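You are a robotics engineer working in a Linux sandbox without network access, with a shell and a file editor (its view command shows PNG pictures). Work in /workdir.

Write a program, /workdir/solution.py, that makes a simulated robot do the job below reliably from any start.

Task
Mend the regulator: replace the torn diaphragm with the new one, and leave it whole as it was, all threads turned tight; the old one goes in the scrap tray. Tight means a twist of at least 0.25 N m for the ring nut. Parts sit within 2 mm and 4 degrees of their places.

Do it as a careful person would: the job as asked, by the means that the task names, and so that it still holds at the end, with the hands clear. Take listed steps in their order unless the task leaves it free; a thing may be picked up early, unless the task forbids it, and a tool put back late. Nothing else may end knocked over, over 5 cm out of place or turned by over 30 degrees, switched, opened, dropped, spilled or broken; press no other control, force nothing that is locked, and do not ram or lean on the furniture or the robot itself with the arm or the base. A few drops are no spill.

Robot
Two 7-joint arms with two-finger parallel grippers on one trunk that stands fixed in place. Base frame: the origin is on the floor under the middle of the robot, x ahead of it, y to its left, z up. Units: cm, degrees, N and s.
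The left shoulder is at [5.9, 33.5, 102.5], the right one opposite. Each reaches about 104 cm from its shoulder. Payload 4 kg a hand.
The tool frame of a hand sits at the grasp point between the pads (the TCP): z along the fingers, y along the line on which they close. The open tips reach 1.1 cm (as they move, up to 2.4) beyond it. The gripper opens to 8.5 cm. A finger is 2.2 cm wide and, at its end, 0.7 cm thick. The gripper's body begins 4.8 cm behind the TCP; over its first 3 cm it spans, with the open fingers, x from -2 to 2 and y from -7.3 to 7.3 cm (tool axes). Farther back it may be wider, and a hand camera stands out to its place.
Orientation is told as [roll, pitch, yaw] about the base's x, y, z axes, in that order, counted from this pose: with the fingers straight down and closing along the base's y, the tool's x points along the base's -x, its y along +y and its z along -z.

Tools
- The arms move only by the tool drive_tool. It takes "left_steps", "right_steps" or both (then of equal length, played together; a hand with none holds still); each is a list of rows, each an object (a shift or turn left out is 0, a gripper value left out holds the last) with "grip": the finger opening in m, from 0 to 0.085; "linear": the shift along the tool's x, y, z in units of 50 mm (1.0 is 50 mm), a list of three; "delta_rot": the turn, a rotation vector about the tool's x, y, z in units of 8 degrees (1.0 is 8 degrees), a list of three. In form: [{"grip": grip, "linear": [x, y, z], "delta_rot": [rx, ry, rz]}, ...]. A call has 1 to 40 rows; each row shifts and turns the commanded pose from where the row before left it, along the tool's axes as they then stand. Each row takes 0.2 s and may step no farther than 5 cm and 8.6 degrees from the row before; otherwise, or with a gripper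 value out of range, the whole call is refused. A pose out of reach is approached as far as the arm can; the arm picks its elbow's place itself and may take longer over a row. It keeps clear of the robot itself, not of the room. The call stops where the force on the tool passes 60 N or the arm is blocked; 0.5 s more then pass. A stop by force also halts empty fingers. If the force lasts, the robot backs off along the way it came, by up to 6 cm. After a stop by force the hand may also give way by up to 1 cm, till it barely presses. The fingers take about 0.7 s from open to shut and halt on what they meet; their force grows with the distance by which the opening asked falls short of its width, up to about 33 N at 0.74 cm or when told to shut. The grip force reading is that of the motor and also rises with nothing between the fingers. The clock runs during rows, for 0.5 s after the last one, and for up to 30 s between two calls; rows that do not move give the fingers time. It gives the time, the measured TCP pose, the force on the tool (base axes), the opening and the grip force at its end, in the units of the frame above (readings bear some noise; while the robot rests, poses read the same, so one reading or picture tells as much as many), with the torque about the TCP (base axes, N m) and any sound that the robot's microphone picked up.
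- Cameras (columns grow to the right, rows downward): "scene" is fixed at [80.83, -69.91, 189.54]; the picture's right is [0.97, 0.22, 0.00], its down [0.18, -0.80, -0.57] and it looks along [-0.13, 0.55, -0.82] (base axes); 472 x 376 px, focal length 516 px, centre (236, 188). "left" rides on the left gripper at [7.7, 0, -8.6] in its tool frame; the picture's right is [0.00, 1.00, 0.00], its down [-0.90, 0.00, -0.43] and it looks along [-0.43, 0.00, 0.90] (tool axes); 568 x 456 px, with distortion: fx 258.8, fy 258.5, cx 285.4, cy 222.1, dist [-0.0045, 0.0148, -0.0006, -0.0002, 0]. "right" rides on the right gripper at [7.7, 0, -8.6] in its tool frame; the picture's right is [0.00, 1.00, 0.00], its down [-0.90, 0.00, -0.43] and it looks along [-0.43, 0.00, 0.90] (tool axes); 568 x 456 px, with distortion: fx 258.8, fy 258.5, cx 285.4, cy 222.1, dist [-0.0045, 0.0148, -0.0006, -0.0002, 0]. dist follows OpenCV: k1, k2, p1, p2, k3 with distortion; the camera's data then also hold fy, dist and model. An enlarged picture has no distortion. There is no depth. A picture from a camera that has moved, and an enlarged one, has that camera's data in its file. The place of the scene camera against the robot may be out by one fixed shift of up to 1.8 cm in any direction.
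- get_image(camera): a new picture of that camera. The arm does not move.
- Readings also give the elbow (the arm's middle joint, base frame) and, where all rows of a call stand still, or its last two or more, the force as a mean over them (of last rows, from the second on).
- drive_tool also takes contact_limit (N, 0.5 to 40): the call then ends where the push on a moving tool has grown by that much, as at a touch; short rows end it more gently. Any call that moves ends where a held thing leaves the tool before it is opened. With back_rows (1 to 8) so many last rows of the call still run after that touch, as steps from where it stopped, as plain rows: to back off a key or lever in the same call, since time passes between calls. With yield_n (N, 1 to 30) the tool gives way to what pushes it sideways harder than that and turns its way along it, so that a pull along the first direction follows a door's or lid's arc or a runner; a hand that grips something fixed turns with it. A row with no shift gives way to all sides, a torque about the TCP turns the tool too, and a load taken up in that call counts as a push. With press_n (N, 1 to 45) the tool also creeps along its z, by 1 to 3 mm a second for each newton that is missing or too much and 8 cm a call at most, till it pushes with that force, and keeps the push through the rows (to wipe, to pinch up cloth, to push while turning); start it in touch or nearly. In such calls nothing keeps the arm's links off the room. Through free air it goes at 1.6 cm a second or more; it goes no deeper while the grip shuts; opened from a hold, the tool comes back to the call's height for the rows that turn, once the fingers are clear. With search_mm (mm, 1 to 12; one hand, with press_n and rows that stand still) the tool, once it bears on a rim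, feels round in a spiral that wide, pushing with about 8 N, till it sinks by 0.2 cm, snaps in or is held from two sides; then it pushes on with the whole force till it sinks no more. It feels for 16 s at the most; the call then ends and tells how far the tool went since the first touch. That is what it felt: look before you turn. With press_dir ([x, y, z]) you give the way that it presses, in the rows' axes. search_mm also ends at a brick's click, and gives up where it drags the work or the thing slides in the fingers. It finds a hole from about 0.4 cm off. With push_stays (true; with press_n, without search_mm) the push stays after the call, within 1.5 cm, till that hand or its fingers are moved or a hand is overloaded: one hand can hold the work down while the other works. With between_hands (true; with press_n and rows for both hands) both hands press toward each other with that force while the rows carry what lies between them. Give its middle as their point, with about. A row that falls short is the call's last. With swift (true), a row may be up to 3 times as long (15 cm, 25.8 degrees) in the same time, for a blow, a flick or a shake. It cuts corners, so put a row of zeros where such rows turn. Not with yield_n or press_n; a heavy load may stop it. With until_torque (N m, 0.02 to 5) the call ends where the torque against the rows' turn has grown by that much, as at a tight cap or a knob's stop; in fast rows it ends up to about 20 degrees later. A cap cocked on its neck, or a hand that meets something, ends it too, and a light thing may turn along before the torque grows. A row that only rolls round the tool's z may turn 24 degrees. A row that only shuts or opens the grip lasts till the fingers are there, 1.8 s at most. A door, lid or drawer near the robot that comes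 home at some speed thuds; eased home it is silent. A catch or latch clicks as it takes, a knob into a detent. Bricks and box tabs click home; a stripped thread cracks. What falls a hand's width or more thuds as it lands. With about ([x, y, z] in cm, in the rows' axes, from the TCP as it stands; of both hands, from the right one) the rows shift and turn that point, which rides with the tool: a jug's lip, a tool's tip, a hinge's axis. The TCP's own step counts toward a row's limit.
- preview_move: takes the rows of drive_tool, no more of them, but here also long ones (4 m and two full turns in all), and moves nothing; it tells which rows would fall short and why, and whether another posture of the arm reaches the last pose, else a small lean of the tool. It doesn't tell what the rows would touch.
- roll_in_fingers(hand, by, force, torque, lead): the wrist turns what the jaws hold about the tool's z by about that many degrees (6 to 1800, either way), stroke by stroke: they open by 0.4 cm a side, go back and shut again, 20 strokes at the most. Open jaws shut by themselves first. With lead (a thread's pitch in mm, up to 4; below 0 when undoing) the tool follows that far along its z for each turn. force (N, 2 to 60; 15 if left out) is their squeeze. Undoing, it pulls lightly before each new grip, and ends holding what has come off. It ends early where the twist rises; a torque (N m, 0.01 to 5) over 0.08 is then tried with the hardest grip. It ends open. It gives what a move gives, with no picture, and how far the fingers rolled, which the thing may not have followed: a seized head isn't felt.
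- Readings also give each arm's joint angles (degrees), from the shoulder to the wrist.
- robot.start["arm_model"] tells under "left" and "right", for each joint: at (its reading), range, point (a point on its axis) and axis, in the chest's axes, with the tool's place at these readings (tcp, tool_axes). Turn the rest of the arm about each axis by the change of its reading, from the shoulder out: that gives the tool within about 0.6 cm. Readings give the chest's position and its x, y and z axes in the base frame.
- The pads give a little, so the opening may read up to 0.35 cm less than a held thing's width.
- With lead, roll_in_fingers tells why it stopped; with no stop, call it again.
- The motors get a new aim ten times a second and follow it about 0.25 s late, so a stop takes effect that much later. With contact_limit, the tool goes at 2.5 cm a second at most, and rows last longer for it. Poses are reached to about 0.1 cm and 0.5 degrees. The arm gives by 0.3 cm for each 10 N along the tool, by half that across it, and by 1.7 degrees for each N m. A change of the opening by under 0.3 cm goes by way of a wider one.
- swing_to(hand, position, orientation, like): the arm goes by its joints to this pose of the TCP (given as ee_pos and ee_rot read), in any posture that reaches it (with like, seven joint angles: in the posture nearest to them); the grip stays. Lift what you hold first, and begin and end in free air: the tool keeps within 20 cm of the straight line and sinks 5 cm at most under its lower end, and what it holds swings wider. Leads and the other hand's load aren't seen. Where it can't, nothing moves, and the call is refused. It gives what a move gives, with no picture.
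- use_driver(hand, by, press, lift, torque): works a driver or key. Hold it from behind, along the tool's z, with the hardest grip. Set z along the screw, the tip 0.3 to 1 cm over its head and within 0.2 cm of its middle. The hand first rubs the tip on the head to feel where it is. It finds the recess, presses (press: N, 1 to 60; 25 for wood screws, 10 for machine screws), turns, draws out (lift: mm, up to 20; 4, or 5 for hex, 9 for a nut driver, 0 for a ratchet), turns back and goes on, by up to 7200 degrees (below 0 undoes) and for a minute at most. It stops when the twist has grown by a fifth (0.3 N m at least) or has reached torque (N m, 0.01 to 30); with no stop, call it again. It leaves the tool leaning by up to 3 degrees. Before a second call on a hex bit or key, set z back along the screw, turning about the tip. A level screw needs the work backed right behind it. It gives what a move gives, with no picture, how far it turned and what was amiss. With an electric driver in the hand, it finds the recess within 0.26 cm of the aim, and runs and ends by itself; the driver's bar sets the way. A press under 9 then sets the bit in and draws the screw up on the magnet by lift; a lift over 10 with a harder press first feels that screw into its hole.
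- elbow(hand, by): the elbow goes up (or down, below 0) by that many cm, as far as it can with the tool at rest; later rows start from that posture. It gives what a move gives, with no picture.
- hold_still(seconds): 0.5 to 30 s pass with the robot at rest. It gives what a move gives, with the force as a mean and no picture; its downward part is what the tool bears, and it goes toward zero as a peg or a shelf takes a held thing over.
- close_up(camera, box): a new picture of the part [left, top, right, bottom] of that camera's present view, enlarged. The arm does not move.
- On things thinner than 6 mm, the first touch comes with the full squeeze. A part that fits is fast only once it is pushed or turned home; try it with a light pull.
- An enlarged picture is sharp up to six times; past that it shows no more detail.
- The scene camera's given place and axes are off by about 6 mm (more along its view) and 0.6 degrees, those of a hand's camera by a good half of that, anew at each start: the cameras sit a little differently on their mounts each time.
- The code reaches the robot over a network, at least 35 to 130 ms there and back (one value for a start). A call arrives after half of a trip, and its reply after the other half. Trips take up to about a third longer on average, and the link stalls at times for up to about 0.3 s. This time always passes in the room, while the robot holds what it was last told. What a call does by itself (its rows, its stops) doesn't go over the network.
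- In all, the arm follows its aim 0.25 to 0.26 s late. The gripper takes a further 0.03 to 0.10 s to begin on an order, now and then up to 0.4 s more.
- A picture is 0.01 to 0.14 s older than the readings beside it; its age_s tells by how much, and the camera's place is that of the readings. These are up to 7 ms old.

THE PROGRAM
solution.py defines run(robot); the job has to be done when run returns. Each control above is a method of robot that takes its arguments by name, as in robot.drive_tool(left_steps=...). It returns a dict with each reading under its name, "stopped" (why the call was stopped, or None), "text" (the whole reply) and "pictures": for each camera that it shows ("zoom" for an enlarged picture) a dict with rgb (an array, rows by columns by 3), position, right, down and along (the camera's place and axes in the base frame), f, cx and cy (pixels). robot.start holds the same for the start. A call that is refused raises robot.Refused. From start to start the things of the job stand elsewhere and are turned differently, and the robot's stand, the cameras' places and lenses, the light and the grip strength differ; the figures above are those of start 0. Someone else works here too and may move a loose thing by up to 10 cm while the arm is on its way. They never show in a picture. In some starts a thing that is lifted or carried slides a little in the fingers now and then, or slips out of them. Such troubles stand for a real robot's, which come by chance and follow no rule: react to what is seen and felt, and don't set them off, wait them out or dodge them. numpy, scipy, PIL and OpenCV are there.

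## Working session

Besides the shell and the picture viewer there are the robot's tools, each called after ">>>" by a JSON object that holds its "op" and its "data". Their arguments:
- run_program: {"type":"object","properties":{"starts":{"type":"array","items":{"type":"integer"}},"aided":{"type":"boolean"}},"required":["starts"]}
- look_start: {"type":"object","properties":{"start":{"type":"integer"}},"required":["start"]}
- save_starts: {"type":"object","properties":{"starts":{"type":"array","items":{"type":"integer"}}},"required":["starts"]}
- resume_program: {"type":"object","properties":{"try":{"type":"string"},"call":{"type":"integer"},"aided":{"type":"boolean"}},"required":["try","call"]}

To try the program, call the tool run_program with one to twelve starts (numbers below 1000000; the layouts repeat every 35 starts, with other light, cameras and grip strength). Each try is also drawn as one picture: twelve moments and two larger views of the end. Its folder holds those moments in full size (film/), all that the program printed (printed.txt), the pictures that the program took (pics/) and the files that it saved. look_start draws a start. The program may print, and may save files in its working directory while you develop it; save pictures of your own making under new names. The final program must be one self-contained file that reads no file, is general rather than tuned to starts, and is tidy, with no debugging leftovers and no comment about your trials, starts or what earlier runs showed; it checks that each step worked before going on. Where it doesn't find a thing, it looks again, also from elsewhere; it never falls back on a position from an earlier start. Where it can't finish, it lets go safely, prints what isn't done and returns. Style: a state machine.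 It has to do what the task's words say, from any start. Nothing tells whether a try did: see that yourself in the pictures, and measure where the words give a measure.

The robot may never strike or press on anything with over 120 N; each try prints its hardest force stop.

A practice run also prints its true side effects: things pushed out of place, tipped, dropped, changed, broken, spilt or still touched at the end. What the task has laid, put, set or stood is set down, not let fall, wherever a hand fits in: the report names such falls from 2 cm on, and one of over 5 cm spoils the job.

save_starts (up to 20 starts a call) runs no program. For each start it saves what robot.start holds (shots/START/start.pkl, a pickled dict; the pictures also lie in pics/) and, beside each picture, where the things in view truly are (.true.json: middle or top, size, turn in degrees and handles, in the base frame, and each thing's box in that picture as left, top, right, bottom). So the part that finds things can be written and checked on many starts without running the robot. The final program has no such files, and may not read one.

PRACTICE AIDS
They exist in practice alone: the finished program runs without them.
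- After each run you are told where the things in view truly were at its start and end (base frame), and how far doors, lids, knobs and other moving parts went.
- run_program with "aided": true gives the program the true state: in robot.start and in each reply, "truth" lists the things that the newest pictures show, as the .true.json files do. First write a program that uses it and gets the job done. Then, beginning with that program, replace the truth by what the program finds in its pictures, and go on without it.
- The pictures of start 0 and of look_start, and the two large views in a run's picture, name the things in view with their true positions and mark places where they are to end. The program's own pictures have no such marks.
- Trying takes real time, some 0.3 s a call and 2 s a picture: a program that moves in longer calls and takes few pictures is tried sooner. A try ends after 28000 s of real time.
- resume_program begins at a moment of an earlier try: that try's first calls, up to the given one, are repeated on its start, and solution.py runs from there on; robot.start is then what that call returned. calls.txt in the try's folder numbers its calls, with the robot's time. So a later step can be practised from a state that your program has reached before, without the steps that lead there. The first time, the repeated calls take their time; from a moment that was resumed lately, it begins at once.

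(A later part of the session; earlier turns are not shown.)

```bash
cd /workdir && cat dev/motion.py dev/camera.py
```

```text
"""Mend the regulator: take it apart, swap the diaphragm, put it together and tighten the nut."""
from collections import Counter
from dataclasses import dataclass, field
from enum import Enum, auto
from functools import cache, cached_property
from itertools import combinations, product
from typing import NamedTuple

import cv2
import numpy as np
from scipy.ndimage import gaussian_filter1d
from scipy.spatial.transform import Rotation

UP = np.array([0.0, 0.0, 1.0])


# ---------------------------------------------------------------- geometry

def unit(v):
    v = np.asarray(v, float)
    return v / (np.linalg.norm(v, axis=-1, keepdims=True) + 1e-12)


def wrap(deg):
    return (deg + 180.0) % 360.0 - 180.0


def towards(deg):
    return np.array([np.cos(np.radians(deg)), np.sin(np.radians(deg)), 0.0])


def bearing(v):
    return float(np.degrees(np.arctan2(v[1], v[0])))


def flat(v):
    return np.array([v[0], v[1], 0.0])


def span(v):
    """Length of the horizontal part of v."""
    return float(np.hypot(v[0], v[1]))


def angle(a, b):
    return float(np.degrees(np.arccos(np.clip(unit(a) @ unit(b), -1.0, 1.0))))


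def turned(rotvec_deg):
    return Rotation.from_rotvec(rotvec_deg, degrees=True).as_matrix()


def rotvec(matrix):
    return Rotation.from_matrix(matrix).as_rotvec(degrees=True)


def swing(a, b):
    """The shortest turn that takes direction a to direction b, as a rotation vector."""
    return unit(np.cross(a, b)) * angle(a, b)


def tool_axes(heading, lean=0.0):
    """Fingers down with the camera on the side of `heading`; the tips lean to that side."""
    return turned(UP * heading) @ turned([0.0, -lean, 0.0]) @ np.diag([1.0, -1.0, -1.0])


def split_axes(axes):
    """A tool's axes as its swing away from straight down and its heading."""
    away = swing(-UP, axes[:, 2])
    return away, bearing((turned(away).T @ axes)[:, 0])


def tip_reach(gap):
    """How far the finger tips stand beyond the TCP at this opening."""
    return 2.4 - 1.3 * (gap / 8.5) ** 2


# ---------------------------------------------------------------- the arms

class Trouble(Exception):
    """A step did not work out; the state machine looks again and decides what comes next."""


class Link:
    """The robot together with its newest readings."""

    def __init__(self, robot):
        self.robot = robot
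        self.now = dict(robot.start)

    def call(self, control, **arguments):
        try:
            reply = getattr(self.robot, control)(**arguments)
        except self.robot.Refused as refusal:
            raise Trouble(f"{control} was refused: {refusal}") from None
        self.now.update(reply)
        return reply


class Arm:
    """One arm: keeps track of its commanded pose and turns poses into rows."""

    MAX_TWIST = 150.0

    def __init__(self, link, side):
        self.link, self.side = link, side
        model = link.now["arm_model"][side]
        joints = np.array(model["point"])
        self.shoulder = np.array(link.now["chest position"]) + [*joints[0][:2], joints[1][2]]
        self.hand_length = np.linalg.norm(model["tcp"] - joints[5])
        self.length = (np.linalg.norm(joints[3] - joints[1])
                       + np.linalg.norm(joints[5] - joints[3]))
        self.wrist_sign = np.sign(model["axis"][6][2])
        self.aim, self.aim_axes = self.position, self.axes
        self.in_free_air = True

    def reading(self, name):
        return np.array(self.link.now[f"{self.side}_{name}"], float)

    @property
    def position(self):
        return self.reading("ee_pos")

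    @property
    def axes(self):
        turn = Rotation.from_euler("xyz", self.reading("ee_rot"), degrees=True)
        return turn.as_matrix() @ np.diag([-1.0, 1.0, -1.0])

    @property
    def gap(self):
        return float(self.reading("finger_gap"))

    def azimuth(self, point):
        return bearing(point - self.shoulder)

    def twist(self, point, axes):
        """The last joint's angle, roughly, with the tool at this pose."""
        return wrap(split_axes(axes)[1] - self.azimuth(point))

    def spare_reach(self, point, axes):
        wrist = point - self.hand_length * axes[..., 2]
        return self.length - 1.5 - np.linalg.norm(wrist - self.shoulder, axis=-1)

    def drawn_in(self, point, axes):
        """The point, moved level towards the shoulder as far as it lies out of reach."""
        wrist = point - self.hand_length * axes[:, 2] - self.shoulder
        farthest = np.sqrt(max((self.length - 1.5) ** 2 - wrist[2] ** 2, 0.0))
        return point - unit(flat(wrist)) * max(span(wrist) - farthest, 0.0)

    def present_twist(self):
        joint = self.wrist_sign * self.reading("joint angles")[6]
        return joint + wrap(self.twist(self.aim, self.aim_axes) - joint)

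    def sweep(self, point, axes):
        """Poses on the straight way to a pose, both ends too; the wrist keeps off its end stop."""
        away0, heading0 = split_axes(self.aim_axes)
        away1 = split_axes(axes)[0]
        change = (self.twist(point, axes) - self.present_twist()
                  + wrap(self.azimuth(point) - self.azimuth(self.aim)))
        count = 2 + int(np.linalg.norm(point - self.aim) / 1.5
                        + (abs(change) + np.linalg.norm(away1 - away0)) / 10.0)
        return [(self.aim + s * (point - self.aim),
                 turned(away0 + s * (away1 - away0)) @ tool_axes(heading0 + s * change))
                for s in np.linspace(0.0, 1.0, count)]

    def move(self, point, axes=None, pace=3.0, grip=None, **options):
        """Go straight to a pose; tells whether the arm got there without a stop."""
        point = np.asarray(point, float)
        poses = [(point, self.aim_axes)] if axes is None else self.sweep(point, axes)
        return self.follow(poses, pace, grip, **options)

    def shift(self, by, **options):
        return self.move(self.aim + by, **options)

    def follow(self, poses, pace=3.0, grip=None, spin=8.0, **options):
        """Run along a list of poses in rows of at most `pace` cm and `spin` degrees."""
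        poses = [(self.aim, self.aim_axes)] + list(poses)
        cost = np.cumsum([0.0] + [
            max(np.linalg.norm(b[0] - a[0]) / pace,
                np.linalg.norm(rotvec(a[1].T @ b[1])) / spin, 1e-9)
            for a, b in zip(poses, poses[1:])])
        count = int(np.ceil(cost[-1]))
        stations = []
        for s in np.arange(1, count + 1) * cost[-1] / count:
            i = min(int(np.searchsorted(cost, s)), len(poses) - 1)
            (p0, a0), (p1, a1) = poses[i - 1], poses[i]
            share = (s - cost[i - 1]) / (cost[i] - cost[i - 1])
            stations.append((p0 + share * (p1 - p0), a0 @ turned(share * rotvec(a0.T @ a1))))
        return all(self.drive(stations[i:i + 40], grip, **options)
                   for i in range(0, count, 40))

    def drive(self, stations, grip=None, **options):
        rows, (point, axes) = [], (self.aim, self.aim_axes)
        for next_point, next_axes in stations:
            rows.append({"linear": (axes.T @ (next_point - point) / 5.0).round(6).tolist(),
                         "delta_rot": (rotvec(axes.T @ next_axes) / 8.0).round(6).tolist()})
            point, axes = next_point, next_axes
        if grip is not None:
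            rows[0]["grip"] = float(np.clip(grip, 0.0, 8.5)) / 100.0
        reply = self.link.call("drive_tool", **{f"{self.side}_steps": rows}, **options)
        arrived = not reply["stopped"] and "out of reach" not in reply["text"]
        if arrived:
            self.aim, self.aim_axes = point, axes
            if np.linalg.norm(self.reading("ft_force")) < 2.0 and self.in_free_air:
                self.trim_aim()
        elif "on the row's line" in (reply["stopped"] or ""):
            way = unit(point - self.aim)
            self.aim = self.aim + way * (way @ (self.position - self.aim))
            if np.linalg.norm(rotvec(axes.T @ self.aim_axes)) > 0.01:
                self.aim, self.aim_axes = self.position, self.axes
        else:
            self.aim, self.aim_axes = self.position, self.axes
        return arrived

        self.drive([(self.aim, self.aim_axes)], opening)

    def force(self, rows=4):
        """The mean force on the resting tool."""
        self.link.call("drive_tool", **{f"{self.side}_steps": [{}] * rows})
        return self.reading("mean force")

    def trim_aim(self):
        """In free air the measured pose scatters round the commanded one: lean towards it."""
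        miss, skew = self.position - self.aim, rotvec(self.axes @ self.aim_axes.T)
        self.aim = self.aim + miss * (0.15 if np.linalg.norm(miss) < 0.16 else 0.7)
        self.aim_axes = turned(skew * (0.15 if np.linalg.norm(skew) < 0.6 else 0.7)) @ self.aim_axes


# ---------------------------------------------------------------- pictures

class View:
    """A picture freed of distortion, with the place of its camera and of the hand under it."""

    def __init__(self, picture, mount=np.zeros(6), hand=None):
        self.rgb = np.ascontiguousarray(picture["rgb"])
        self.f = float(picture["f"])
        self.centre = np.array([picture["cx"], picture["cy"]], float) - 0.5
        self.blank = np.zeros(self.rgb.shape[:2], bool)
        if picture.get("dist") is not None:
            lens = np.array([[self.f, 0, self.centre[0]],
                             [0, picture.get("fy", self.f), self.centre[1]], [0, 0, 1]])
            plain = lens.copy()
            plain[1, 1] = self.f
            self.rgb, filled = (
                cv2.undistort(image, lens, np.array(picture["dist"], float), None, plain)
                for image in (self.rgb, np.ones(self.blank.shape, np.float32)))
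            self.blank = cv2.erode(filled, np.ones((5, 5))) < 0.99
        self.size = np.array(self.rgb.shape[1::-1])
        self.given_position = np.array(picture["position"], float)
        self.given_axes = Rotation.from_matrix(np.column_stack(
            [picture["right"], picture["down"], picture["along"]])).as_matrix()
        self.hand = hand
        self.remount(mount)

    def remount(self, mount):
        """Correct the camera's given place by a shift and a turn in its own axes."""
        self.position = self.given_position + self.given_axes @ mount[:3]
        self.axes = self.given_axes @ turned(mount[3:])

    def project(self, points):
        local = (np.asarray(points) - self.position) @ self.axes
        return self.centre + self.f * local[..., :2] / np.maximum(local[..., 2:], 0.5)

    def ray(self, pixels):
        across = (np.asarray(pixels, float) - self.centre) / self.f
        return unit(np.concatenate([across, np.ones_like(across[..., :1])], -1) @ self.axes.T)

    def on_level(self, pixels, height):
        ray = self.ray(pixels)
        return self.position + ray * (height - self.position[2]) / np.minimum(ray[..., 2:], -1e-3)

    def scale(self, point):
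        """Pixels to the centimetre at this point."""
        return self.f / max((point - self.position) @ self.axes[:, 2], 0.5)

    def inside(self, pixels, border=0):
        return np.all((pixels >= border) & (pixels <= self.size - 1 - border), -1)

    def lookup(self, image, pixels):
        """The image's values at the nearest pixels."""
        index = np.clip(np.rint(pixels), 0, self.size - 1).astype(int)
        return image[index[..., 1], index[..., 0]]

    def cover(self, hulls):
        """The pixels covered by convex bodies, each given by its corners."""
        mask = np.zeros(self.rgb.shape[:2], np.uint8)
        for corners in hulls:
            pixels = np.rint(8 * self.project(corners).clip(-4000, 4000)).astype(np.int32)
            cv2.fillConvexPoly(mask, cv2.convexHull(pixels), 1, shift=3)
        return mask > 0

    @cached_property
    def hidden(self):
        """The pixels that show nothing, or the hand that carries the camera."""
        if self.hand is None:
            return self.blank
        point, axes, gap = self.hand
        return self.blank | self.cover([point + corners @ axes.T for corners in hand_blocks(gap)])

    @cached_property
    def colours(self):
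        """Masks of the telling colours, with the light's own cast taken out."""
        rgb = cv2.GaussianBlur(self.rgb, (0, 0), 0.7).astype(np.float32) + 1.0
        top, low = rgb.max(2), rgb.min(2)
        pale = (top > 90) & (low > 0.75 * top)
        if pale.mean() > 0.05:
            cast = np.median(rgb[pale], 0)
            rgb *= cast.mean() / cast
        hue, depth, value = cv2.split(cv2.cvtColor(rgb, cv2.COLOR_RGB2HSV))
        hue, lit = wrap(hue), value > 35
        return {"brass": lit & (hue > 27) & (hue < 60) & (depth > 0.17),
                "orange": lit & (hue > 9) & (hue <= 27) & (depth > 0.35),
                "red": lit & (hue > -14) & (hue <= 11) & (depth > 0.25),
                "blue": lit & (hue > -175) & (hue < -135) & (depth > 0.16),
                "grey": (depth < 0.25) | ~lit}

    @cached_property
    def busy(self):
        """The pixels at which the lightness changes sharply."""
        light = np.log(cv2.GaussianBlur(self.rgb.astype(np.float32).mean(2), (0, 0), 1.2) + 20.0)
        return np.hypot(*np.gradient(light)) > 0.018

    @cached_property
    def tones(self):
        """Lightness and warmth of colour, the two cues for edges."""
        rgb = np.sqrt(cv2.GaussianBlur(self.rgb.astype(np.float32), (0, 0), 1.0) / 255.0)
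        return np.dstack([rgb.mean(2), rgb[..., 0] - rgb[..., 2]])


def block(xs, ys, zs):
    return np.array([(x, y, z) for x in xs for y in ys for z in zs], float)


def hand_blocks(gap):
    """The hand as its camera sees it: convex blocks in the tool's axes."""
    tip, half = tip_reach(gap), gap / 2
    finger = [block((-1.15, 1.15), (half - 0.05, half + 0.85), (tip - 3.9, tip + 0.05)),
              block((-1.0, 1.0), (half + 0.3, half + 1.75), (tip - 3.9, tip - 0.5)),
              np.vstack([block((-1.6, 1.6), (half + 0.1, half + 2.3), (tip - 3.6,)),
                         block((-2.0, 2.0), (1.0, 7.3), (-6.0, -8.0))])]
    return finger + [corners * [1, -1, 1] for corners in finger] + [
        block((-3.2, 3.2), (-4.0, 4.0), (-6.2, -8.0))]


class Camera:
    """The camera on a hand. Its place follows from the tool's, with a mount that is measured."""

    def __init__(self, link, arm):
        self.link, self.arm = link, arm
        self.lens = View(link.now["pictures"][arm.side])
        self.offset = arm.axes.T @ (self.lens.position - arm.position)
        self.turn = arm.axes.T @ self.lens.axes
        self.mount = np.zeros(6)
        self.measured = False

    def view(self, picture):
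        point, axes = self.arm.position, self.arm.axes
        right, down, along = (axes @ self.turn).T
        picture = dict(picture, position=point + axes @ self.offset,
                       right=right, down=down, along=along)
        return View(picture, self.mount, (point, axes, self.arm.gap))

    def wide(self):
        return self.view(self.link.call("get_image", camera=self.arm.side)["pictures"][self.arm.side])

    def close(self, point, radius):
        """An enlarged picture of what lies within `radius` of the point."""
        local = (self.arm.axes.T @ (point - self.arm.position) - self.offset) @ self.turn
        scale = self.lens.f / max(local[2], 3.0)
        half = np.minimum(radius * scale * np.array([1.25, 1.0]), self.lens.size / 2 - 1)
        middle = np.clip(self.lens.centre + scale * local[:2], half, self.lens.size - half)
        box = np.concatenate([middle - half, middle + half]).astype(int).tolist()
        return self.view(self.link.call("close_up", camera=self.arm.side, box=box)["pictures"]["zoom"])
```

```bash
cd /workdir && cat dev/job.py
```

```text
# ---------------------------------------------------------------- the job

LEVEL = np.eye(3)[:2]
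SLANTS = (*range(0, 50, 5), *range(50, 170, 10), *range(-70, -140, -10))
ROUND = ((0, 30, 14), (-65, -10, 6), (-130, 0, 12), (0, 0, 5), (65, 0, 6), (130, 0, 12), (90, 25, 6))
STROKE = 280.0       # degrees that the wrist turns the nut with one grip
TIGHT_TWIST = 0.3    # N m; a little over what is asked
MOST_VISITS = 10


class State(Enum):
    SURVEY = auto()
    SEARCH = auto()
    FIND_TRAY = auto()
    UNSCREW = auto()
    LAY_ASIDE = auto()
    SCRAP = auto()
    FIT = auto()
    TIGHTEN = auto()
    CHECK = auto()
    DONE = auto()


class Job:
    """The state machine. After each state the next is chosen from what is then known."""

    def __init__(self, robot):
        self.link, self.bench = Link(robot), Bench()
        self.hands = [Hand(self.link, side, self.bench) for side in ("left", "right")]
        self.hand = None
        self.tight = self.jammed = self.checked = False

    def run(self):
        visits, failed = Counter(), []
        while (step := self.next_step())[0] is not State.DONE:
            state, part = step
            visits[step] += 1
            if visits[step] > MOST_VISITS or failed[-2:] == [step, step]:
                break
            try:
                getattr(self, state.name.lower())(*([part] if part else []))
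                failed.clear()
            except Trouble as trouble:
                print(f"{state.name}: {trouble}")
                failed.append(step)
        self.finish()

    def next_step(self):
        """The next state, and the part that it deals with."""
        bench, stack = self.bench, self.bench.stack
        if bench.map is None:
            return State.SURVEY, None
        if self.hand.hold:
            return State.LAY_ASIDE, self.hand.hold.part
        for part in bench.parts:
            if part.pose is None:
                return State.SEARCH, part
        if bench.tray is None:
            return State.FIND_TRAY, None
        for part in bench.whole:
            if part not in stack and not bench.stands_free(part):
                return State.LAY_ASIDE, part
        if bench.old not in stack and not bench.in_tray(bench.old):
            return State.SCRAP, None
        if self.jammed or stack != bench.whole[:len(stack)]:
            if stack[-1] is bench.nut:
                return State.UNSCREW, None
            return (State.SCRAP, None) if stack[-1] is bench.old else (State.LAY_ASIDE, stack[-1])
        if stack != bench.whole:
            return State.FIT, bench.whole[len(stack)]
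        if not self.tight:
            return State.TIGHTEN, None
        return (State.DONE if self.checked else State.CHECK), None

    def finish(self):
        """Let go safely, take the hand away and tell what is left undone."""
        bench, hand = self.bench, self.hand
        try:
            if hand and hand.hold:
                hand.go([(flat(hand.aim) + UP * bench.table, hand.aim_axes)], 0.5, contact_limit=3.5)
                hand.withdraw()
            if hand:
                hand.park()
        except Trouble as trouble:
            print(trouble)
        undone = [f"the {part.name} is not in its place" for part in bench.whole
                  if part not in bench.stack]
        if not (bench.old.pose and bench.in_tray(bench.old)):
            undone.append("the torn diaphragm is not in the scrap tray")
        if not self.tight:
            undone.append("the ring nut is not tightened")
        if not (undone or self.checked):
            undone.append("the last look did not confirm the work")
        print("Not done: " + "; ".join(undone) if undone else "The regulator is mended.")

    # ------------------------------------------------------------ hands

    def nearest_hand(self, point):
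        return min(self.hands, key=lambda hand: span(point - hand.shoulder))

    def use(self, hand):
        """Work with this hand from now on; the other one keeps out of the way."""
        if hand is not self.hand:
            for each in self.hands:
                each.aim, each.aim_axes = each.position, each.axes
                if each is not hand:
                    each.park()
            hand.aim, hand.aim_axes = hand.position, hand.axes
            self.hand = hand
        if self.bench.map and not hand.camera.measured:
            part = self.bench.bonnet if self.bench.bonnet.pose else self.bench.nut
            self.measure_mount(part.shape, part.pose, 0.05, self.bench.occluders(part))
        return hand

    def measure_mount(self, shape, pose, play, others=()):
        """Look at a round thing from all sides; that gives its pose and the camera's mount."""
        hand, close, wide = self.hand, [], []
        for twist, lean, distance in ROUND:
            hand.look_at(pose.at(shape.height), twist, lean, distance)
            close.append(hand.camera.close(pose.at(0.7 * shape.height), 3.5 + play))
            if distance > 10:
                wide.append(hand.camera.wide())
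            if len(close) == 2 and play > 0.3:
                pose, play = fit_shape(close, shape, pose, play * np.eye(3))[0], 0.3
        pose, agreement = fit_shape(close, shape, pose, play * np.eye(3), others=others,
                                    mount=hand.camera.mount)
        if agreement < 0.55:
            hand.camera.mount[:] = 0.0
            raise Trouble("the close views do not agree")
        hand.camera.measured = True
        for view in wide:
            view.remount(hand.camera.mount)
        return pose, wide

    def plan(self, part, goals, tilts):
        """A hand and a grasp with which the part can be taken and let go at one of the goals."""
        grasps = cache(lambda hand, slant, care: hand.grasps(part, slant, care))
        choices = sorted(product(self.hands, SLANTS),
                         key=lambda choice: abs(choice[1]) + 12 * (choice[0] is not self.hand))
        for care, tilt, (hand, slant) in product((1.0, 0.3), tilts, choices):
            if LEANS[0] <= slant - tilt <= LEANS[1]:
                for grasp in grasps(hand, slant, care):
                    if hand.set_down_pose(grasp.hold, 0.0, goals, tilt, care):
                        return hand, grasp
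        raise Trouble(f"there is no way to move the {part.name}")

    def drop(self, goals, tilts):
        """The goal and the tool's axes for the part in the hand; it is turned no more than need be."""
        heading = split_axes(self.hand.aim_axes)[1]
        for care, tilt in product((1.0, 0.3, -0.5), tilts):
            found = self.hand.set_down_pose(self.hand.hold, heading, goals, tilt, care)
            if found:
                return found
        raise Trouble(f"there is no way to set the {self.hand.hold.part.name} down")

    def fetch(self, part, goals, tilts):
        """Take a part, after a look from close by that shows it to be still there."""
        hand, grasp = self.plan(part, goals, tilts)
        self.use(hand)
        standing = part not in self.bench.stack and part.pose.tilt < 4.0
        behind = grasp.point - 7.0 * grasp.axes[:, 2], grasp.axes
        if standing and part is self.bench.spring:
            hand.look_down_on(part.middle, split_axes(grasp.axes)[1], 14.0)
        else:
            hand.stand_off(*behind)
        if standing:
            self.sight(part)
            if part is self.bench.spring:
                hand.stand_off(*behind)
        hand.take(grasp)

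    # ------------------------------------------------------------ looking

    def sight(self, part, shifts=0.6 * LEVEL, turns=()):
        """Measure a part where it is thought to be; if it is not there, it counts as lost."""
        view = self.hand.camera.close(part.middle, part.shape.radius + 2.0)
        pose, agreement = fit_shape([view], part.shape, part.pose, shifts, turns,
                                    self.bench.occluders(part))
        if agreement < 0.5:
            self.bench.lose(part, part.pose.base)
            raise Trouble(f"the {part.name} is not where it was")
        part.pose = pose

    def scene(self):
        return View(self.link.call("get_image", camera="scene")["pictures"]["scene"])

    def look_over(self, point, height):
        """Two wide views of a place, from left and right, with the TCP at this height."""
        hand, views = self.use(self.nearest_hand(point)), []
        azimuth = hand.azimuth(point)
        for side in (-1, 1):
            axes = tool_axes(azimuth - 12.0 * side, 32.0)
            over = flat(point) + 9.0 * side * towards(azimuth + 90.0) - 7.0 * towards(azimuth)
            hand.stand_off(over + UP * height, axes)
            views.append(hand.camera.wide())
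        return views

    def look_outs(self):
        """Points that cover the space in front of both arms."""
        return [flat(hand.shoulder) + 55.0 * towards(turn) + UP * np.mean(TABLE_HEIGHTS)
                for turn in (0.0, -35.0, 35.0) for hand in self.hands]

    # ------------------------------------------------------------ states

    def survey(self):
        """Find the regulator, the leaflet, the tray and the new diaphragm; map the table."""
        bench = self.bench
        guess, score = find_regulator([self.scene()])
        for hint in ([guess] if score > 0.5 else []) + self.look_outs():
            bench.foot = hint
            height = max(self.hands[0].start_height, hint[2] + BOARD_HEIGHT + 5.0)
            views = self.look_over(hint, height)
            foot, score = find_regulator(views)
            if score > 0.55 and span(foot - hint) > 12.0:
                views = self.look_over(foot, height)
                foot, score = find_regulator(views)
            if score > 0.55:
                break
        else:
            raise Trouble("the regulator is nowhere to be seen")
        bench.foot, bench.board = foot, find_board(raised_points(views, foot[2]), foot[2], foot)
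        self.use(self.nearest_hand(foot))
        nut, wide = self.measure_mount(WHOLE_TOP, Pose(foot + UP * NUT_TIGHT), 1.2)
        for view in views:
            view.remount(self.hand.camera.mount)
        views += wide
        bench.foot = foot = nut.base - UP * NUT_TIGHT
        bench.board = find_board(raised_points(views, foot[2]), foot[2], foot) or bench.board
        bench.yaw, bench.map = plate_bearing(views, foot), TableMap(views, foot)
        for part in (bench.old, bench.spring, bench.bonnet, bench.nut):
            bench.put_in(part)
        bench.nut.pose = nut
        self.note_tray(views)
        bench.new.last_seen = foot
        points = bench.stray_points(bench.new, views)
        if points:
            bench.new.pose = Pose(flat(points[0]) + UP * bench.table)

    def note_tray(self, views):
        """Take the tray's place from the view that shows it best; tells whether one does."""
        held = self.hand.hold and Body(self.hand.hold.part.shape, self.hand.held_pose())
        found = []
        for view in views:
            unknown = self.bench.explained(view) | view.cover(held.hulls(0.4) if held else [])
            fit, tray = find_tray(view, self.bench.table, unknown)
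            if fit > 0.8:
                corners = view.project(tray.hulls()[0])
                found.append((fit + np.mean(view.inside(corners) & ~view.lookup(unknown, corners)), tray))
        self.bench.tray = max(found, key=lambda item: item[0], default=(0.0, None))[1]
        return bool(found)

    def find_tray(self):
        """Look for the tray where the scene camera shows it, then all round the regulator."""
        bench, scene = self.bench, self.scene()
        fit, tray = find_tray(scene, bench.table, scene.hidden)
        for point in ([tray.middle] if fit > 0.6 else []) + bench.surroundings():
            if self.note_tray(self.look_over(point, bench.table + 20.0)):
                return
        raise Trouble("the scrap tray is nowhere to be seen")

    def search(self, part):
        """Find a part that has slipped or was moved: near its last place first, then all round."""
        bench = self.bench
        if span(part.last_seen - bench.foot) < 5.0 and self.inspect(part, flat(bench.foot) + UP * bench.top()):
            return
        tried = []
        for place in [part.last_seen] + bench.surroundings():
            for point in bench.stray_points(part, self.look_over(place, bench.table + 16.0))[:4]:
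                if all(span(point - other) > 3.0 for other in tried):
                    tried.append(point)
                    if self.inspect(part, point):
                        return
        raise Trouble(f"the {part.name} is nowhere to be seen")

    def inspect(self, part, point):
        """Look at a place from three sides; tells whether the part is there, and notes its pose."""
        bench, views = self.bench, []
        hand = self.use(self.hand if span(point - self.hand.shoulder) < 72.0 else self.nearest_hand(point))
        far = span(point - hand.shoulder) > 68.0
        for twist, lean in ((-45, 40), (0, 25), (45, 40)) if far else ((-120, -5), (0, 20), (120, -5)):
            hand.look_at(point, twist, lean, 9.0)
            views.append(hand.camera.close(point, 6.5))
        pose = locate(bench, part, views, point)
        if pose is None:
            return False
        if part is bench.spring and pose.at(1.0)[2] - pose.base[2] < 0.3 and pose.axis @ flat(pose.base - hand.shoulder) < 0:
            pose = upended(pose, part.shape.height)
        part.pose, home = pose, bench.fitted_pose(part)
        if np.linalg.norm(pose.base - home.base) < 0.3 and pose.tilt < 4.0:
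            bench.put_in(part)
        elif pose.tilt < 8.0 and abs(pose.base[2] - bench.table) < 0.3:
            part.pose = Pose(flat(part.middle) + UP * bench.table)
        return True

    def grip_nut(self, height, twist):
        """Bring the open hand round the nut, with the wrist at this twist, and grip it."""
        hand, nut = self.hand, self.bench.nut
        grip = nut.grips[0]
        point = self.bench.foot + UP * (height + grip.height - grip.depth + tip_reach(grip.width))
        axes = tool_axes(hand.azimuth(point) + twist)
        if span(hand.aim - point) < 0.5 and hand.aim[2] < point[2] + 1.5:
            hand.set_grip(grip.width + FINGER_PLAY)
            hand.in_free_air = True
            hand.roll(twist - hand.present_twist(), spin=22.0)
        else:
            hand.travel(point + UP * 6.0, axes, grip=grip.width + FINGER_PLAY)
        if hand.move(point, axes, pace=0.8, contact_limit=8.0):
            hand.in_free_air = False
            hand.set_grip(0.0)
        if not hand.grips(grip.width):
            self.bench.lose(nut, point)
            hand.withdraw()
            raise Trouble("the fingers did not find the ring nut")
        nut.pose = Pose(self.bench.foot + UP * height)
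        return Hold(nut, grip.width, nut.pose.seen_from(hand.aim, hand.aim_axes))

    def unscrew(self):
        """Turn the nut off stroke by stroke, with a light pull that shows when it is free."""
        bench, nut = self.bench, self.bench.nut
        hand = self.use(self.nearest_hand(bench.foot))
        self.tight = self.jammed = False
        height = nut.pose.base[2] - bench.table
        for _ in range(7):
            hold = self.grip_nut(height, -STROKE / 2)
            hand.shift(UP * 0.1)
            hand.roll(STROKE, 0.3)
            hand.shift(UP * 0.25)
            pull = -hand.force()[2]
            if pull < 3.0 and hand.grips(hold.width) and height + 0.4 > nut.fitted_height:
                hand.hold, hand.in_free_air = hold, True
                bench.lift_out(nut)
                return
            hand.move(flat(hand.aim) + UP * hand.position[2])
            height = min(height + THREAD_PITCH * STROKE / 360.0, nut.fitted_height - 0.1)
        hand.withdraw()
        raise Trouble("the ring nut does not come off")

    def lay_aside(self, part):
        """Stand a part on a free spot of the table; one that has tumbled is turned up on the way."""
        bench = self.bench
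        main = self.nearest_hand(bench.foot)
        spots = bench.free_spots(part, lambda points: main.spare_reach(points + UP * 14.0, tool_axes(0.0)) > 0)
        if not self.hand.hold:
            self.fetch(part, spots, part.release_tilts)
        self.hand.set_down(*self.drop(spots, part.release_tilts))
        if part.pose:
            self.confirm(part)

    def confirm(self, part, shifts=0.6 * LEVEL, turns=()):
        """Look whether a part that was just let go is where it should be."""
        hand = self.hand
        if part is self.bench.spring:
            hand.look_down_on(part.middle, split_axes(hand.aim_axes)[1], 14.0)
        else:
            hand.stand_off(hand.aim - 2.5 * hand.aim_axes[:, 2], hand.aim_axes)
        self.sight(part, shifts, turns)

    def scrap(self):
        """Set the torn diaphragm down in the tray, wherever the tray is on arrival."""
        bench, part = self.bench, self.bench.old

        def floor():
            return [flat(bench.tray.middle) + UP * (bench.table + TRAY_FLOOR)]
        self.fetch(part, floor(), part.release_tilts)
        hand = self.hand
        for _ in range(3):
            goal, axes = self.drop(floor(), part.release_tilts)
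            hand.travel(hand.hold.tool_point(goal + UP * 5.0, axes), axes)
            if not self.note_tray([hand.camera.wide()]):
                hand.travel(hand.drawn_in(hand.aim - 12.0 * axes[:, 2], axes), axes)
                if not self.note_tray([hand.camera.wide()]):
                    raise Trouble("the scrap tray is not where it was")
            if span(floor()[0] - goal) < 1.5:
                break
        hand.set_down(*self.drop(floor(), part.release_tilts))
        if part.pose:
            self.confirm(part)

    def fit(self, part):
        """Put the next part into the regulator and see that it sits right."""
        bench = self.bench
        goal = bench.fitted_pose(part)
        self.fetch(part, [goal.base], [0])
        self.hand.insert(self.drop([goal.base], [0])[1], 1.1 if part is bench.spring else 0.3)
        if part is bench.spring:
            self.confirm(part, 0.1 * LEVEL)
        else:
            self.confirm(part, np.diag([0.03, 0.03, 0.3]), 2.0 * LEVEL)
        if np.linalg.norm(part.pose.base - goal.base) > 0.35 or part.pose.tilt > 4.0:
            bench.lose(part, goal.base)
            raise Trouble(f"the {part.name} does not sit right")
        part.pose = goal

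    def tighten(self):
        """Screw the nut down till the twist rises, then turn it tight."""
        bench, nut = self.bench, self.bench.nut
        hand = self.use(self.nearest_hand(bench.foot))
        height = nut.pose.base[2] - bench.table
        for stroke in range(7):
            self.grip_nut(height, STROKE / 2)
            if stroke == 0:
                hand.shift(-UP * 0.1)
            hand.roll(-STROKE, -THREAD_PITCH * STROKE / 360.0, until_torque=TIGHT_TWIST)
            height = max(height - THREAD_PITCH * (STROKE / 2 - hand.present_twist()) / 360.0, NUT_TIGHT)
            if "torque grew" in (self.link.now["stopped"] or ""):
                hand.roll(-25.0, spin=3.0)
                self.tight = True
                break
        nut.pose = Pose(bench.foot + UP * height)
        hand.withdraw()
        self.confirm(nut, np.diag([0.03, 0.03, 0.3]))
        if not self.tight or nut.pose.base[2] > bench.table + NUT_TIGHT + 0.25:
            self.tight, self.jammed = False, True
            raise Trouble("the ring nut did not screw home")

    def check(self):
        """A last look at the regulator and at the tray."""
        self.checked = True


def run(robot):
    Job(robot).run()
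```

```bash
cd /workdir && cat dev/hand.py
```

```text
# ---------------------------------------------------------------- a hand at work

LEANS = (-30.0, 72.0)   # how far the tool may lean with a part in it
FINGER_PLAY = 1.6       # how much wider than a part the fingers open round it
OPEN = 8.5


def hand_spheres(gap):
    """The fingers, the gripper's body, its camera and the wrist as (x, y, z, radius)."""
    tip, half = tip_reach(gap), gap / 2
    side = [(x, half + y, tip - z, 0.0) for x in (-1.1, 0.0, 1.1)
            for y, z in ((0.05, 0.0), (0.7, 0.0), (0.05, 1.2), (1.5, 1.2), (0.05, 2.4), (1.9, 2.4))]
    side += [(0.0, half + 1.3, tip - 4.4, 1.5), (0.0, 5.3, -6.4, 2.2), (0.0, 1.8, -7.0, 2.2),
             (8.2, 3.5, -9.8, 2.4)]
    middle = [(8.2, 0.0, -9.8, 2.4), (0.0, 0.0, -9.8, 4.0)]
    middle += [(0.0, 0.0, -z, 5.0) for z in (14.0, 19.0, 25.0, 31.0)]
    return np.vstack([side, np.multiply(side, [1, -1, 1, 1]), middle])


class Grasp(NamedTuple):
    """Where the tool goes to take a part: its offset from the part's base, and its axes."""
    part: Part
    width: float
    offset: np.ndarray
    axes: np.ndarray

    @property
    def point(self):
        return self.part.pose.base + self.offset

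    @property
    def hold(self):
        return Hold(self.part, self.width, self.part.pose.seen_from(self.point, self.axes))


@dataclass
class Hold:
    """A part between the fingers, with its pose in the tool's frame."""
    part: Part
    width: float
    pose: Pose

    @property
    def slant(self):
        """The lean of the tool at which the part is upright."""
        return float(np.degrees(np.arctan2(self.pose.axis[0], -self.pose.axis[2])))

    @property
    def skin(self):
        """Points all over the part, in the tool's frame."""
        along = self.pose.at(np.linspace(0.0, self.part.shape.height, 3)[:, None])
        return np.vstack([*Body(self.part.shape, self.pose).hulls(), along])

    def tool_point(self, goal, axes):
        """Where the tool is when the part's lowest point is at the goal's height, right over it."""
        middle = axes @ self.pose.at(self.part.shape.height / 2)
        return goal - flat(middle) - UP * (self.skin @ axes[2]).min()


class Hand(Arm):
    """An arm with its gripper and camera, moving among the things on the bench."""

    def __init__(self, link, side, bench):
        super().__init__(link, side)
        self.bench, self.camera = bench, Camera(link, self)
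        self.start_height = self.position[2]
        self.hold = None

    # ------------------------------------------------------------ planning

    def room(self, poses, gap, hold=None, care=1.0, bulk_only=False):
        """For each pose of the tool, how far the hand keeps off everything."""
        spheres = hand_spheres(gap)
        if bulk_only:
            spheres = spheres[spheres[:, 3] > 0]
        points = np.array([point + spheres[:, :3] @ axes.T for point, axes in poses])
        return (self.bench.room(points, hold and hold.part, care) - spheres[:, 3]).min(1)

    def workable(self, poses, hold, care):
        """At which poses the hand can open and shut round the part, back off and lift it."""
        points, axes = (np.array(column) for column in zip(*poses))
        behind = list(zip(points - 3.0 * axes[..., 2], axes))
        good = np.minimum(self.spare_reach(points, axes), self.spare_reach(points + UP * 7.0, axes)) > 0
        for stage, gap in ((poses, hold.width), (poses, hold.width + FINGER_PLAY),
                           (behind, hold.width + FINGER_PLAY)):
            if good.any():
                good &= self.room(stage, gap, hold, care) > 0
        return [pose for pose, fine in zip(poses, good) if fine and abs(self.twist(*pose)) < 135]

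    def grasps(self, part, slant, care):
        """The ways to take a part with the tool at this slant to its axis, the deepest first."""
        found = []
        for grip, (rise, back) in product(part.grips, ((0, 0), (0.3, 0), (0, 0.3), (0.3, 0.3),
                                                       (0.6, 0), (0, 0.6))):
            poses = []
            for turn in range(0, 360, 15):
                axes = part.pose.frame @ tool_axes(turn, slant)
                depth = grip.depth - back - tip_reach(grip.width)
                poses.append((part.pose.at(grip.height + rise) + depth * axes[:, 2], axes))
            hold = Hold(part, grip.width, part.pose.seen_from(*poses[0]))
            spheres = hand_spheres(grip.width)
            if np.min(Body(part.shape, hold.pose).distance(spheres[:, :3]) - spheres[:, 3]) < 0.07:
                continue
            poses = self.workable(poses, hold, care)
            if poses:
                room = np.minimum(self.room(poses, OPEN, hold, bulk_only=True), 2.5)
                cost = [abs(self.twist(*pose)) / 60 + angle(pose[1][:, 2], -UP) / 10 for pose in poses]
                point, axes = poses[np.argmin(cost - room)]
                found.append(Grasp(part, grip.width, point - part.pose.base, axes))
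        return found

    def set_down_pose(self, hold, heading, goals, tilt, care):
        """The first goal at which the part can be let go with this tilt, and the tool's axes."""
        lean = hold.slant - tilt
        if not LEANS[0] <= lean <= LEANS[1]:
            return None
        for goal in goals:
            turns = sorted(range(-180, 180, 15), key=abs)
            poses = [(hold.tool_point(goal, axes), axes)
                     for axes in (tool_axes(heading + turn, lean) for turn in turns)]
            for _, axes in self.workable(poses, hold, care):
                if abs(tilt) <= hold.part.topples or self.can_raise(goal, axes @ hold.pose.axis, hold):
                    return goal, axes
        return None

    def can_raise(self, goal, axis, hold):
        """Whether a part that lies there with this axis leaves room to be taken and stood up."""
        pose = goal + UP * 3.0, tool_axes(bearing(axis), -25.0)
        return (abs(self.twist(*pose)) < 120 and self.spare_reach(pose[0] + UP * 7.0, pose[1]) > 2.0
                and self.room([pose], OPEN, hold, bulk_only=True)[0] > 1.0)

    # ------------------------------------------------------------ moving

    def go(self, poses, pace=3.0, grip=None, **options):
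        """Follow the poses; a load that stirs in the fingers is checked, and carried on."""
        for _ in range(5):
            arrived = self.follow(poses, pace, grip, **options)
            stirred = "left the tool" in (self.link.now["stopped"] or "")
            self.check_hold()
            if arrived or not stirred:
                return arrived
            nearest = np.argmin([np.linalg.norm(point - self.aim) + angle(axes[:, 0], self.aim_axes[:, 0]) / 8
                                 for point, axes in poses])
            poses = poses[min(nearest + 1, len(poses) - 1):]
        return False

    def travel(self, point, axes, grip=None):
        """Go to a pose by the lowest way that keeps clear of everything."""
        way = self.sweep(point, axes)
        for level in min(self.aim[2], point[2]) + np.arange(0.0, 40.0, 0.5):
            lifts = np.linspace(max(level - self.aim[2], 0.0), max(level - point[2], 0.0), len(way))
            over = [(self.drawn_in(p + UP * lift, a), a) for (p, a), lift in zip(way, lifts)]
            room = min(self.room(over, gap, self.hold).min() for gap in {self.gap, grip or self.gap})
            if self.hold:
                skin = self.hold.skin
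                points = np.array([p + skin @ a.T for p, a in over])
                room = min(room, self.bench.room(points, self.hold.part).min())
            if room > 0.7:
                break
        else:
            raise Trouble("no clear way")
        paces = (1.0, 1.5, 1.0) if self.hold else (2.5, 3.0, 2.0)
        for leg, pace, opening in zip((over[:1], over[1:], [(point, axes)]), paces, (None, grip, None)):
            needed = leg[-1] is over[-1] or np.linalg.norm(leg[-1][0] - self.aim) > 0.02
            if needed and not self.go(leg, pace, opening):
                raise Trouble("the arm did not get there")

    def stand_off(self, point, axes):
        """Bring the open hand as near to a pose as is clear and within reach."""
        for lift in np.arange(0.0, 30.0):
            pose = self.drawn_in(point + UP * lift, axes), axes
            if self.room([pose], OPEN)[0] > 1.0:
                break
        self.travel(*pose, grip=OPEN)

    def look_at(self, point, twist, lean, distance):
        """Have the point in view, this far beyond the open fingers."""
        axes = tool_axes(self.azimuth(point) + twist, lean)
        self.stand_off(point - distance * axes[:, 2], axes)

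    def look_down_on(self, point, heading, height):
        """Have the camera straight over the point."""
        poses = [(point + UP * height - axes @ self.camera.offset, axes)
                 for axes in (tool_axes(heading + turn, 15.0) for turn in range(0, 360, 30))]
        poses = [pose for pose in poses if abs(self.twist(*pose)) < 135]
        cost = [max(-self.spare_reach(*pose), 0.0) + abs(wrap(split_axes(pose[1])[1] - heading)) / 180
                for pose in poses]
        self.stand_off(*poses[np.argmin(cost - np.minimum(self.room(poses, OPEN), 1.0))])

    def withdraw(self):
        """Open the fingers a little, if they are round something, and back away."""
        width = self.hold.width if self.hold else self.gap
        self.hold, self.in_free_air = None, True
        if width < OPEN - FINGER_PLAY:
            self.set_grip(width + FINGER_PLAY)
        self.move(self.drawn_in(self.aim - 4.5 * self.aim_axes[:, 2], self.aim_axes), pace=1.5)

    def park(self):
        """Go up and out of the way, in front of the own shoulder."""
        point = flat(self.shoulder) + [32.0, 0.0, self.start_height + 3.0]
        axes = tool_axes(np.copysign(90.0, self.present_twist()))
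        self.move(self.drawn_in(flat(self.aim) + UP * point[2], self.aim_axes))
        self.move(point, axes)

    # ------------------------------------------------------------ holding

    def grips(self, width):
        return abs(self.gap - width) < 0.35 and self.reading("gripper_force") > 8.0

    def check_hold(self):
        if self.hold and not self.grips(self.hold.width):
            self.force()
            if not self.grips(self.hold.width):
                part = self.hold.part
                self.bench.lose(part, self.held_pose().base)
                self.withdraw()
                raise Trouble(f"the {part.name} is not in the fingers")

    def held_pose(self):
        return self.hold.pose.carried_to(self.position, self.axes)

    def take(self, grasp):
        """Close in on a part from the pose behind it, and grip it."""
        behind = grasp.point - 3.0 * grasp.axes[:, 2]
        if not (self.move(behind, grasp.axes, pace=2.0, grip=grasp.width + FINGER_PLAY)
                and self.move(grasp.point, pace=0.8, contact_limit=8.0)):
            self.bench.lose(grasp.part, grasp.part.pose.base)
            self.withdraw()
            raise Trouble(f"the fingers met something on the way to the {grasp.part.name}")
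        self.hold = Hold(grasp.part, grasp.width, grasp.part.pose.seen_from(self.aim, self.aim_axes))
        self.set_grip(0.0)
        self.check_hold()
        self.bench.lift_out(grasp.part)

    def measure_hold(self):
        """See how the part sits in the fingers: it may have slid."""
        part, guess = self.hold.part, self.held_pose()
        if part is self.bench.spring:  # its coils look alike at any height
            return
        view = self.camera.close(guess.at(part.shape.height / 2), 3.5)
        shifts = [0.08 * unit(flat(self.axes[:, 0])), 0.03 * self.axes[:, 1], 0.4 * UP]
        pose, agreement = fit_shape([view], part.shape, guess, shifts,
                                    others=self.bench.occluders(part))
        if agreement > 0.45:
            self.hold.pose = pose.seen_from(self.position, self.axes)

    def lower(self, height, overshoot=0.5):
        """Lower the part till it touches; gives how far over `height` that is."""
        def over():
            return self.position[2] + (self.hold.skin @ self.axes[2]).min() - height
        self.in_free_air = False
        if self.go([(self.aim - UP * (over() + overshoot), self.aim_axes)], 0.3, contact_limit=3.5):
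            raise Trouble(f"the {self.hold.part.name} found nothing to rest on")
        return over()

    def set_down(self, goal, axes):
        """Carry the part over a goal on the table or in the tray and let it go there."""
        hold = self.hold
        self.travel(hold.tool_point(goal + UP * 1.5, axes), axes)
        if self.lower(goal[2], 1.2) > 1.3:
            raise Trouble(f"something is in the way of the {hold.part.name}")
        pose = self.held_pose()
        hold.part.last_seen = flat(pose.base) + UP * goal[2]
        if pose.tilt < 20.0:
            hold.part.pose = Pose(hold.part.last_seen)
        self.withdraw()

    def insert(self, axes, slack):
        """Carry the part over the regulator, feel it into its place and let it go."""
        part = self.hold.part
        goal = self.bench.fitted_pose(part).base
        ready = flat(goal) + UP * (self.bench.top() + 0.9)
        self.travel(self.hold.tool_point(ready, axes), axes)
        self.measure_hold()
        centre = self.hold.tool_point(ready, axes)
        self.go([(centre, axes)], 0.5)
        probes = (radius * towards(turn) for radius in (0.12, 0.25) for turn in range(0, 360, 60))
        for attempt in range(16):
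            short = self.lower(goal[2])
            if short > slack and attempt % 4 == 0:
                self.measure_hold()
                short = self.held_pose().base[2] - goal[2] if part is not self.bench.spring else short
            if short < slack:
                self.bench.put_in(part)
                self.withdraw()
                return
            self.go([(flat(self.aim) + UP * (self.position[2] - 0.15), axes)])
            push = flat(self.force())
            if attempt < 6 and span(push) > 0.3:
                self.shift(0.06 * unit(push) + 0.1 * UP)
            else:
                self.shift(0.45 * UP)
                self.move(flat(centre + next(probes, 0.0)) + UP * self.aim[2])
        raise Trouble(f"the {part.name} does not go in")

    def roll(self, degrees, rise=0.0, spin=8.0, **options):
        """Turn the upright tool about its own axis, anticlockwise from above."""
        shares = np.linspace(0.0, 1.0, int(abs(degrees) // 20) + 2)[1:]
        return self.follow([(self.aim + UP * rise * share, turned(UP * degrees * share) @ self.aim_axes)
                            for share in shares], spin=spin, **options)
```

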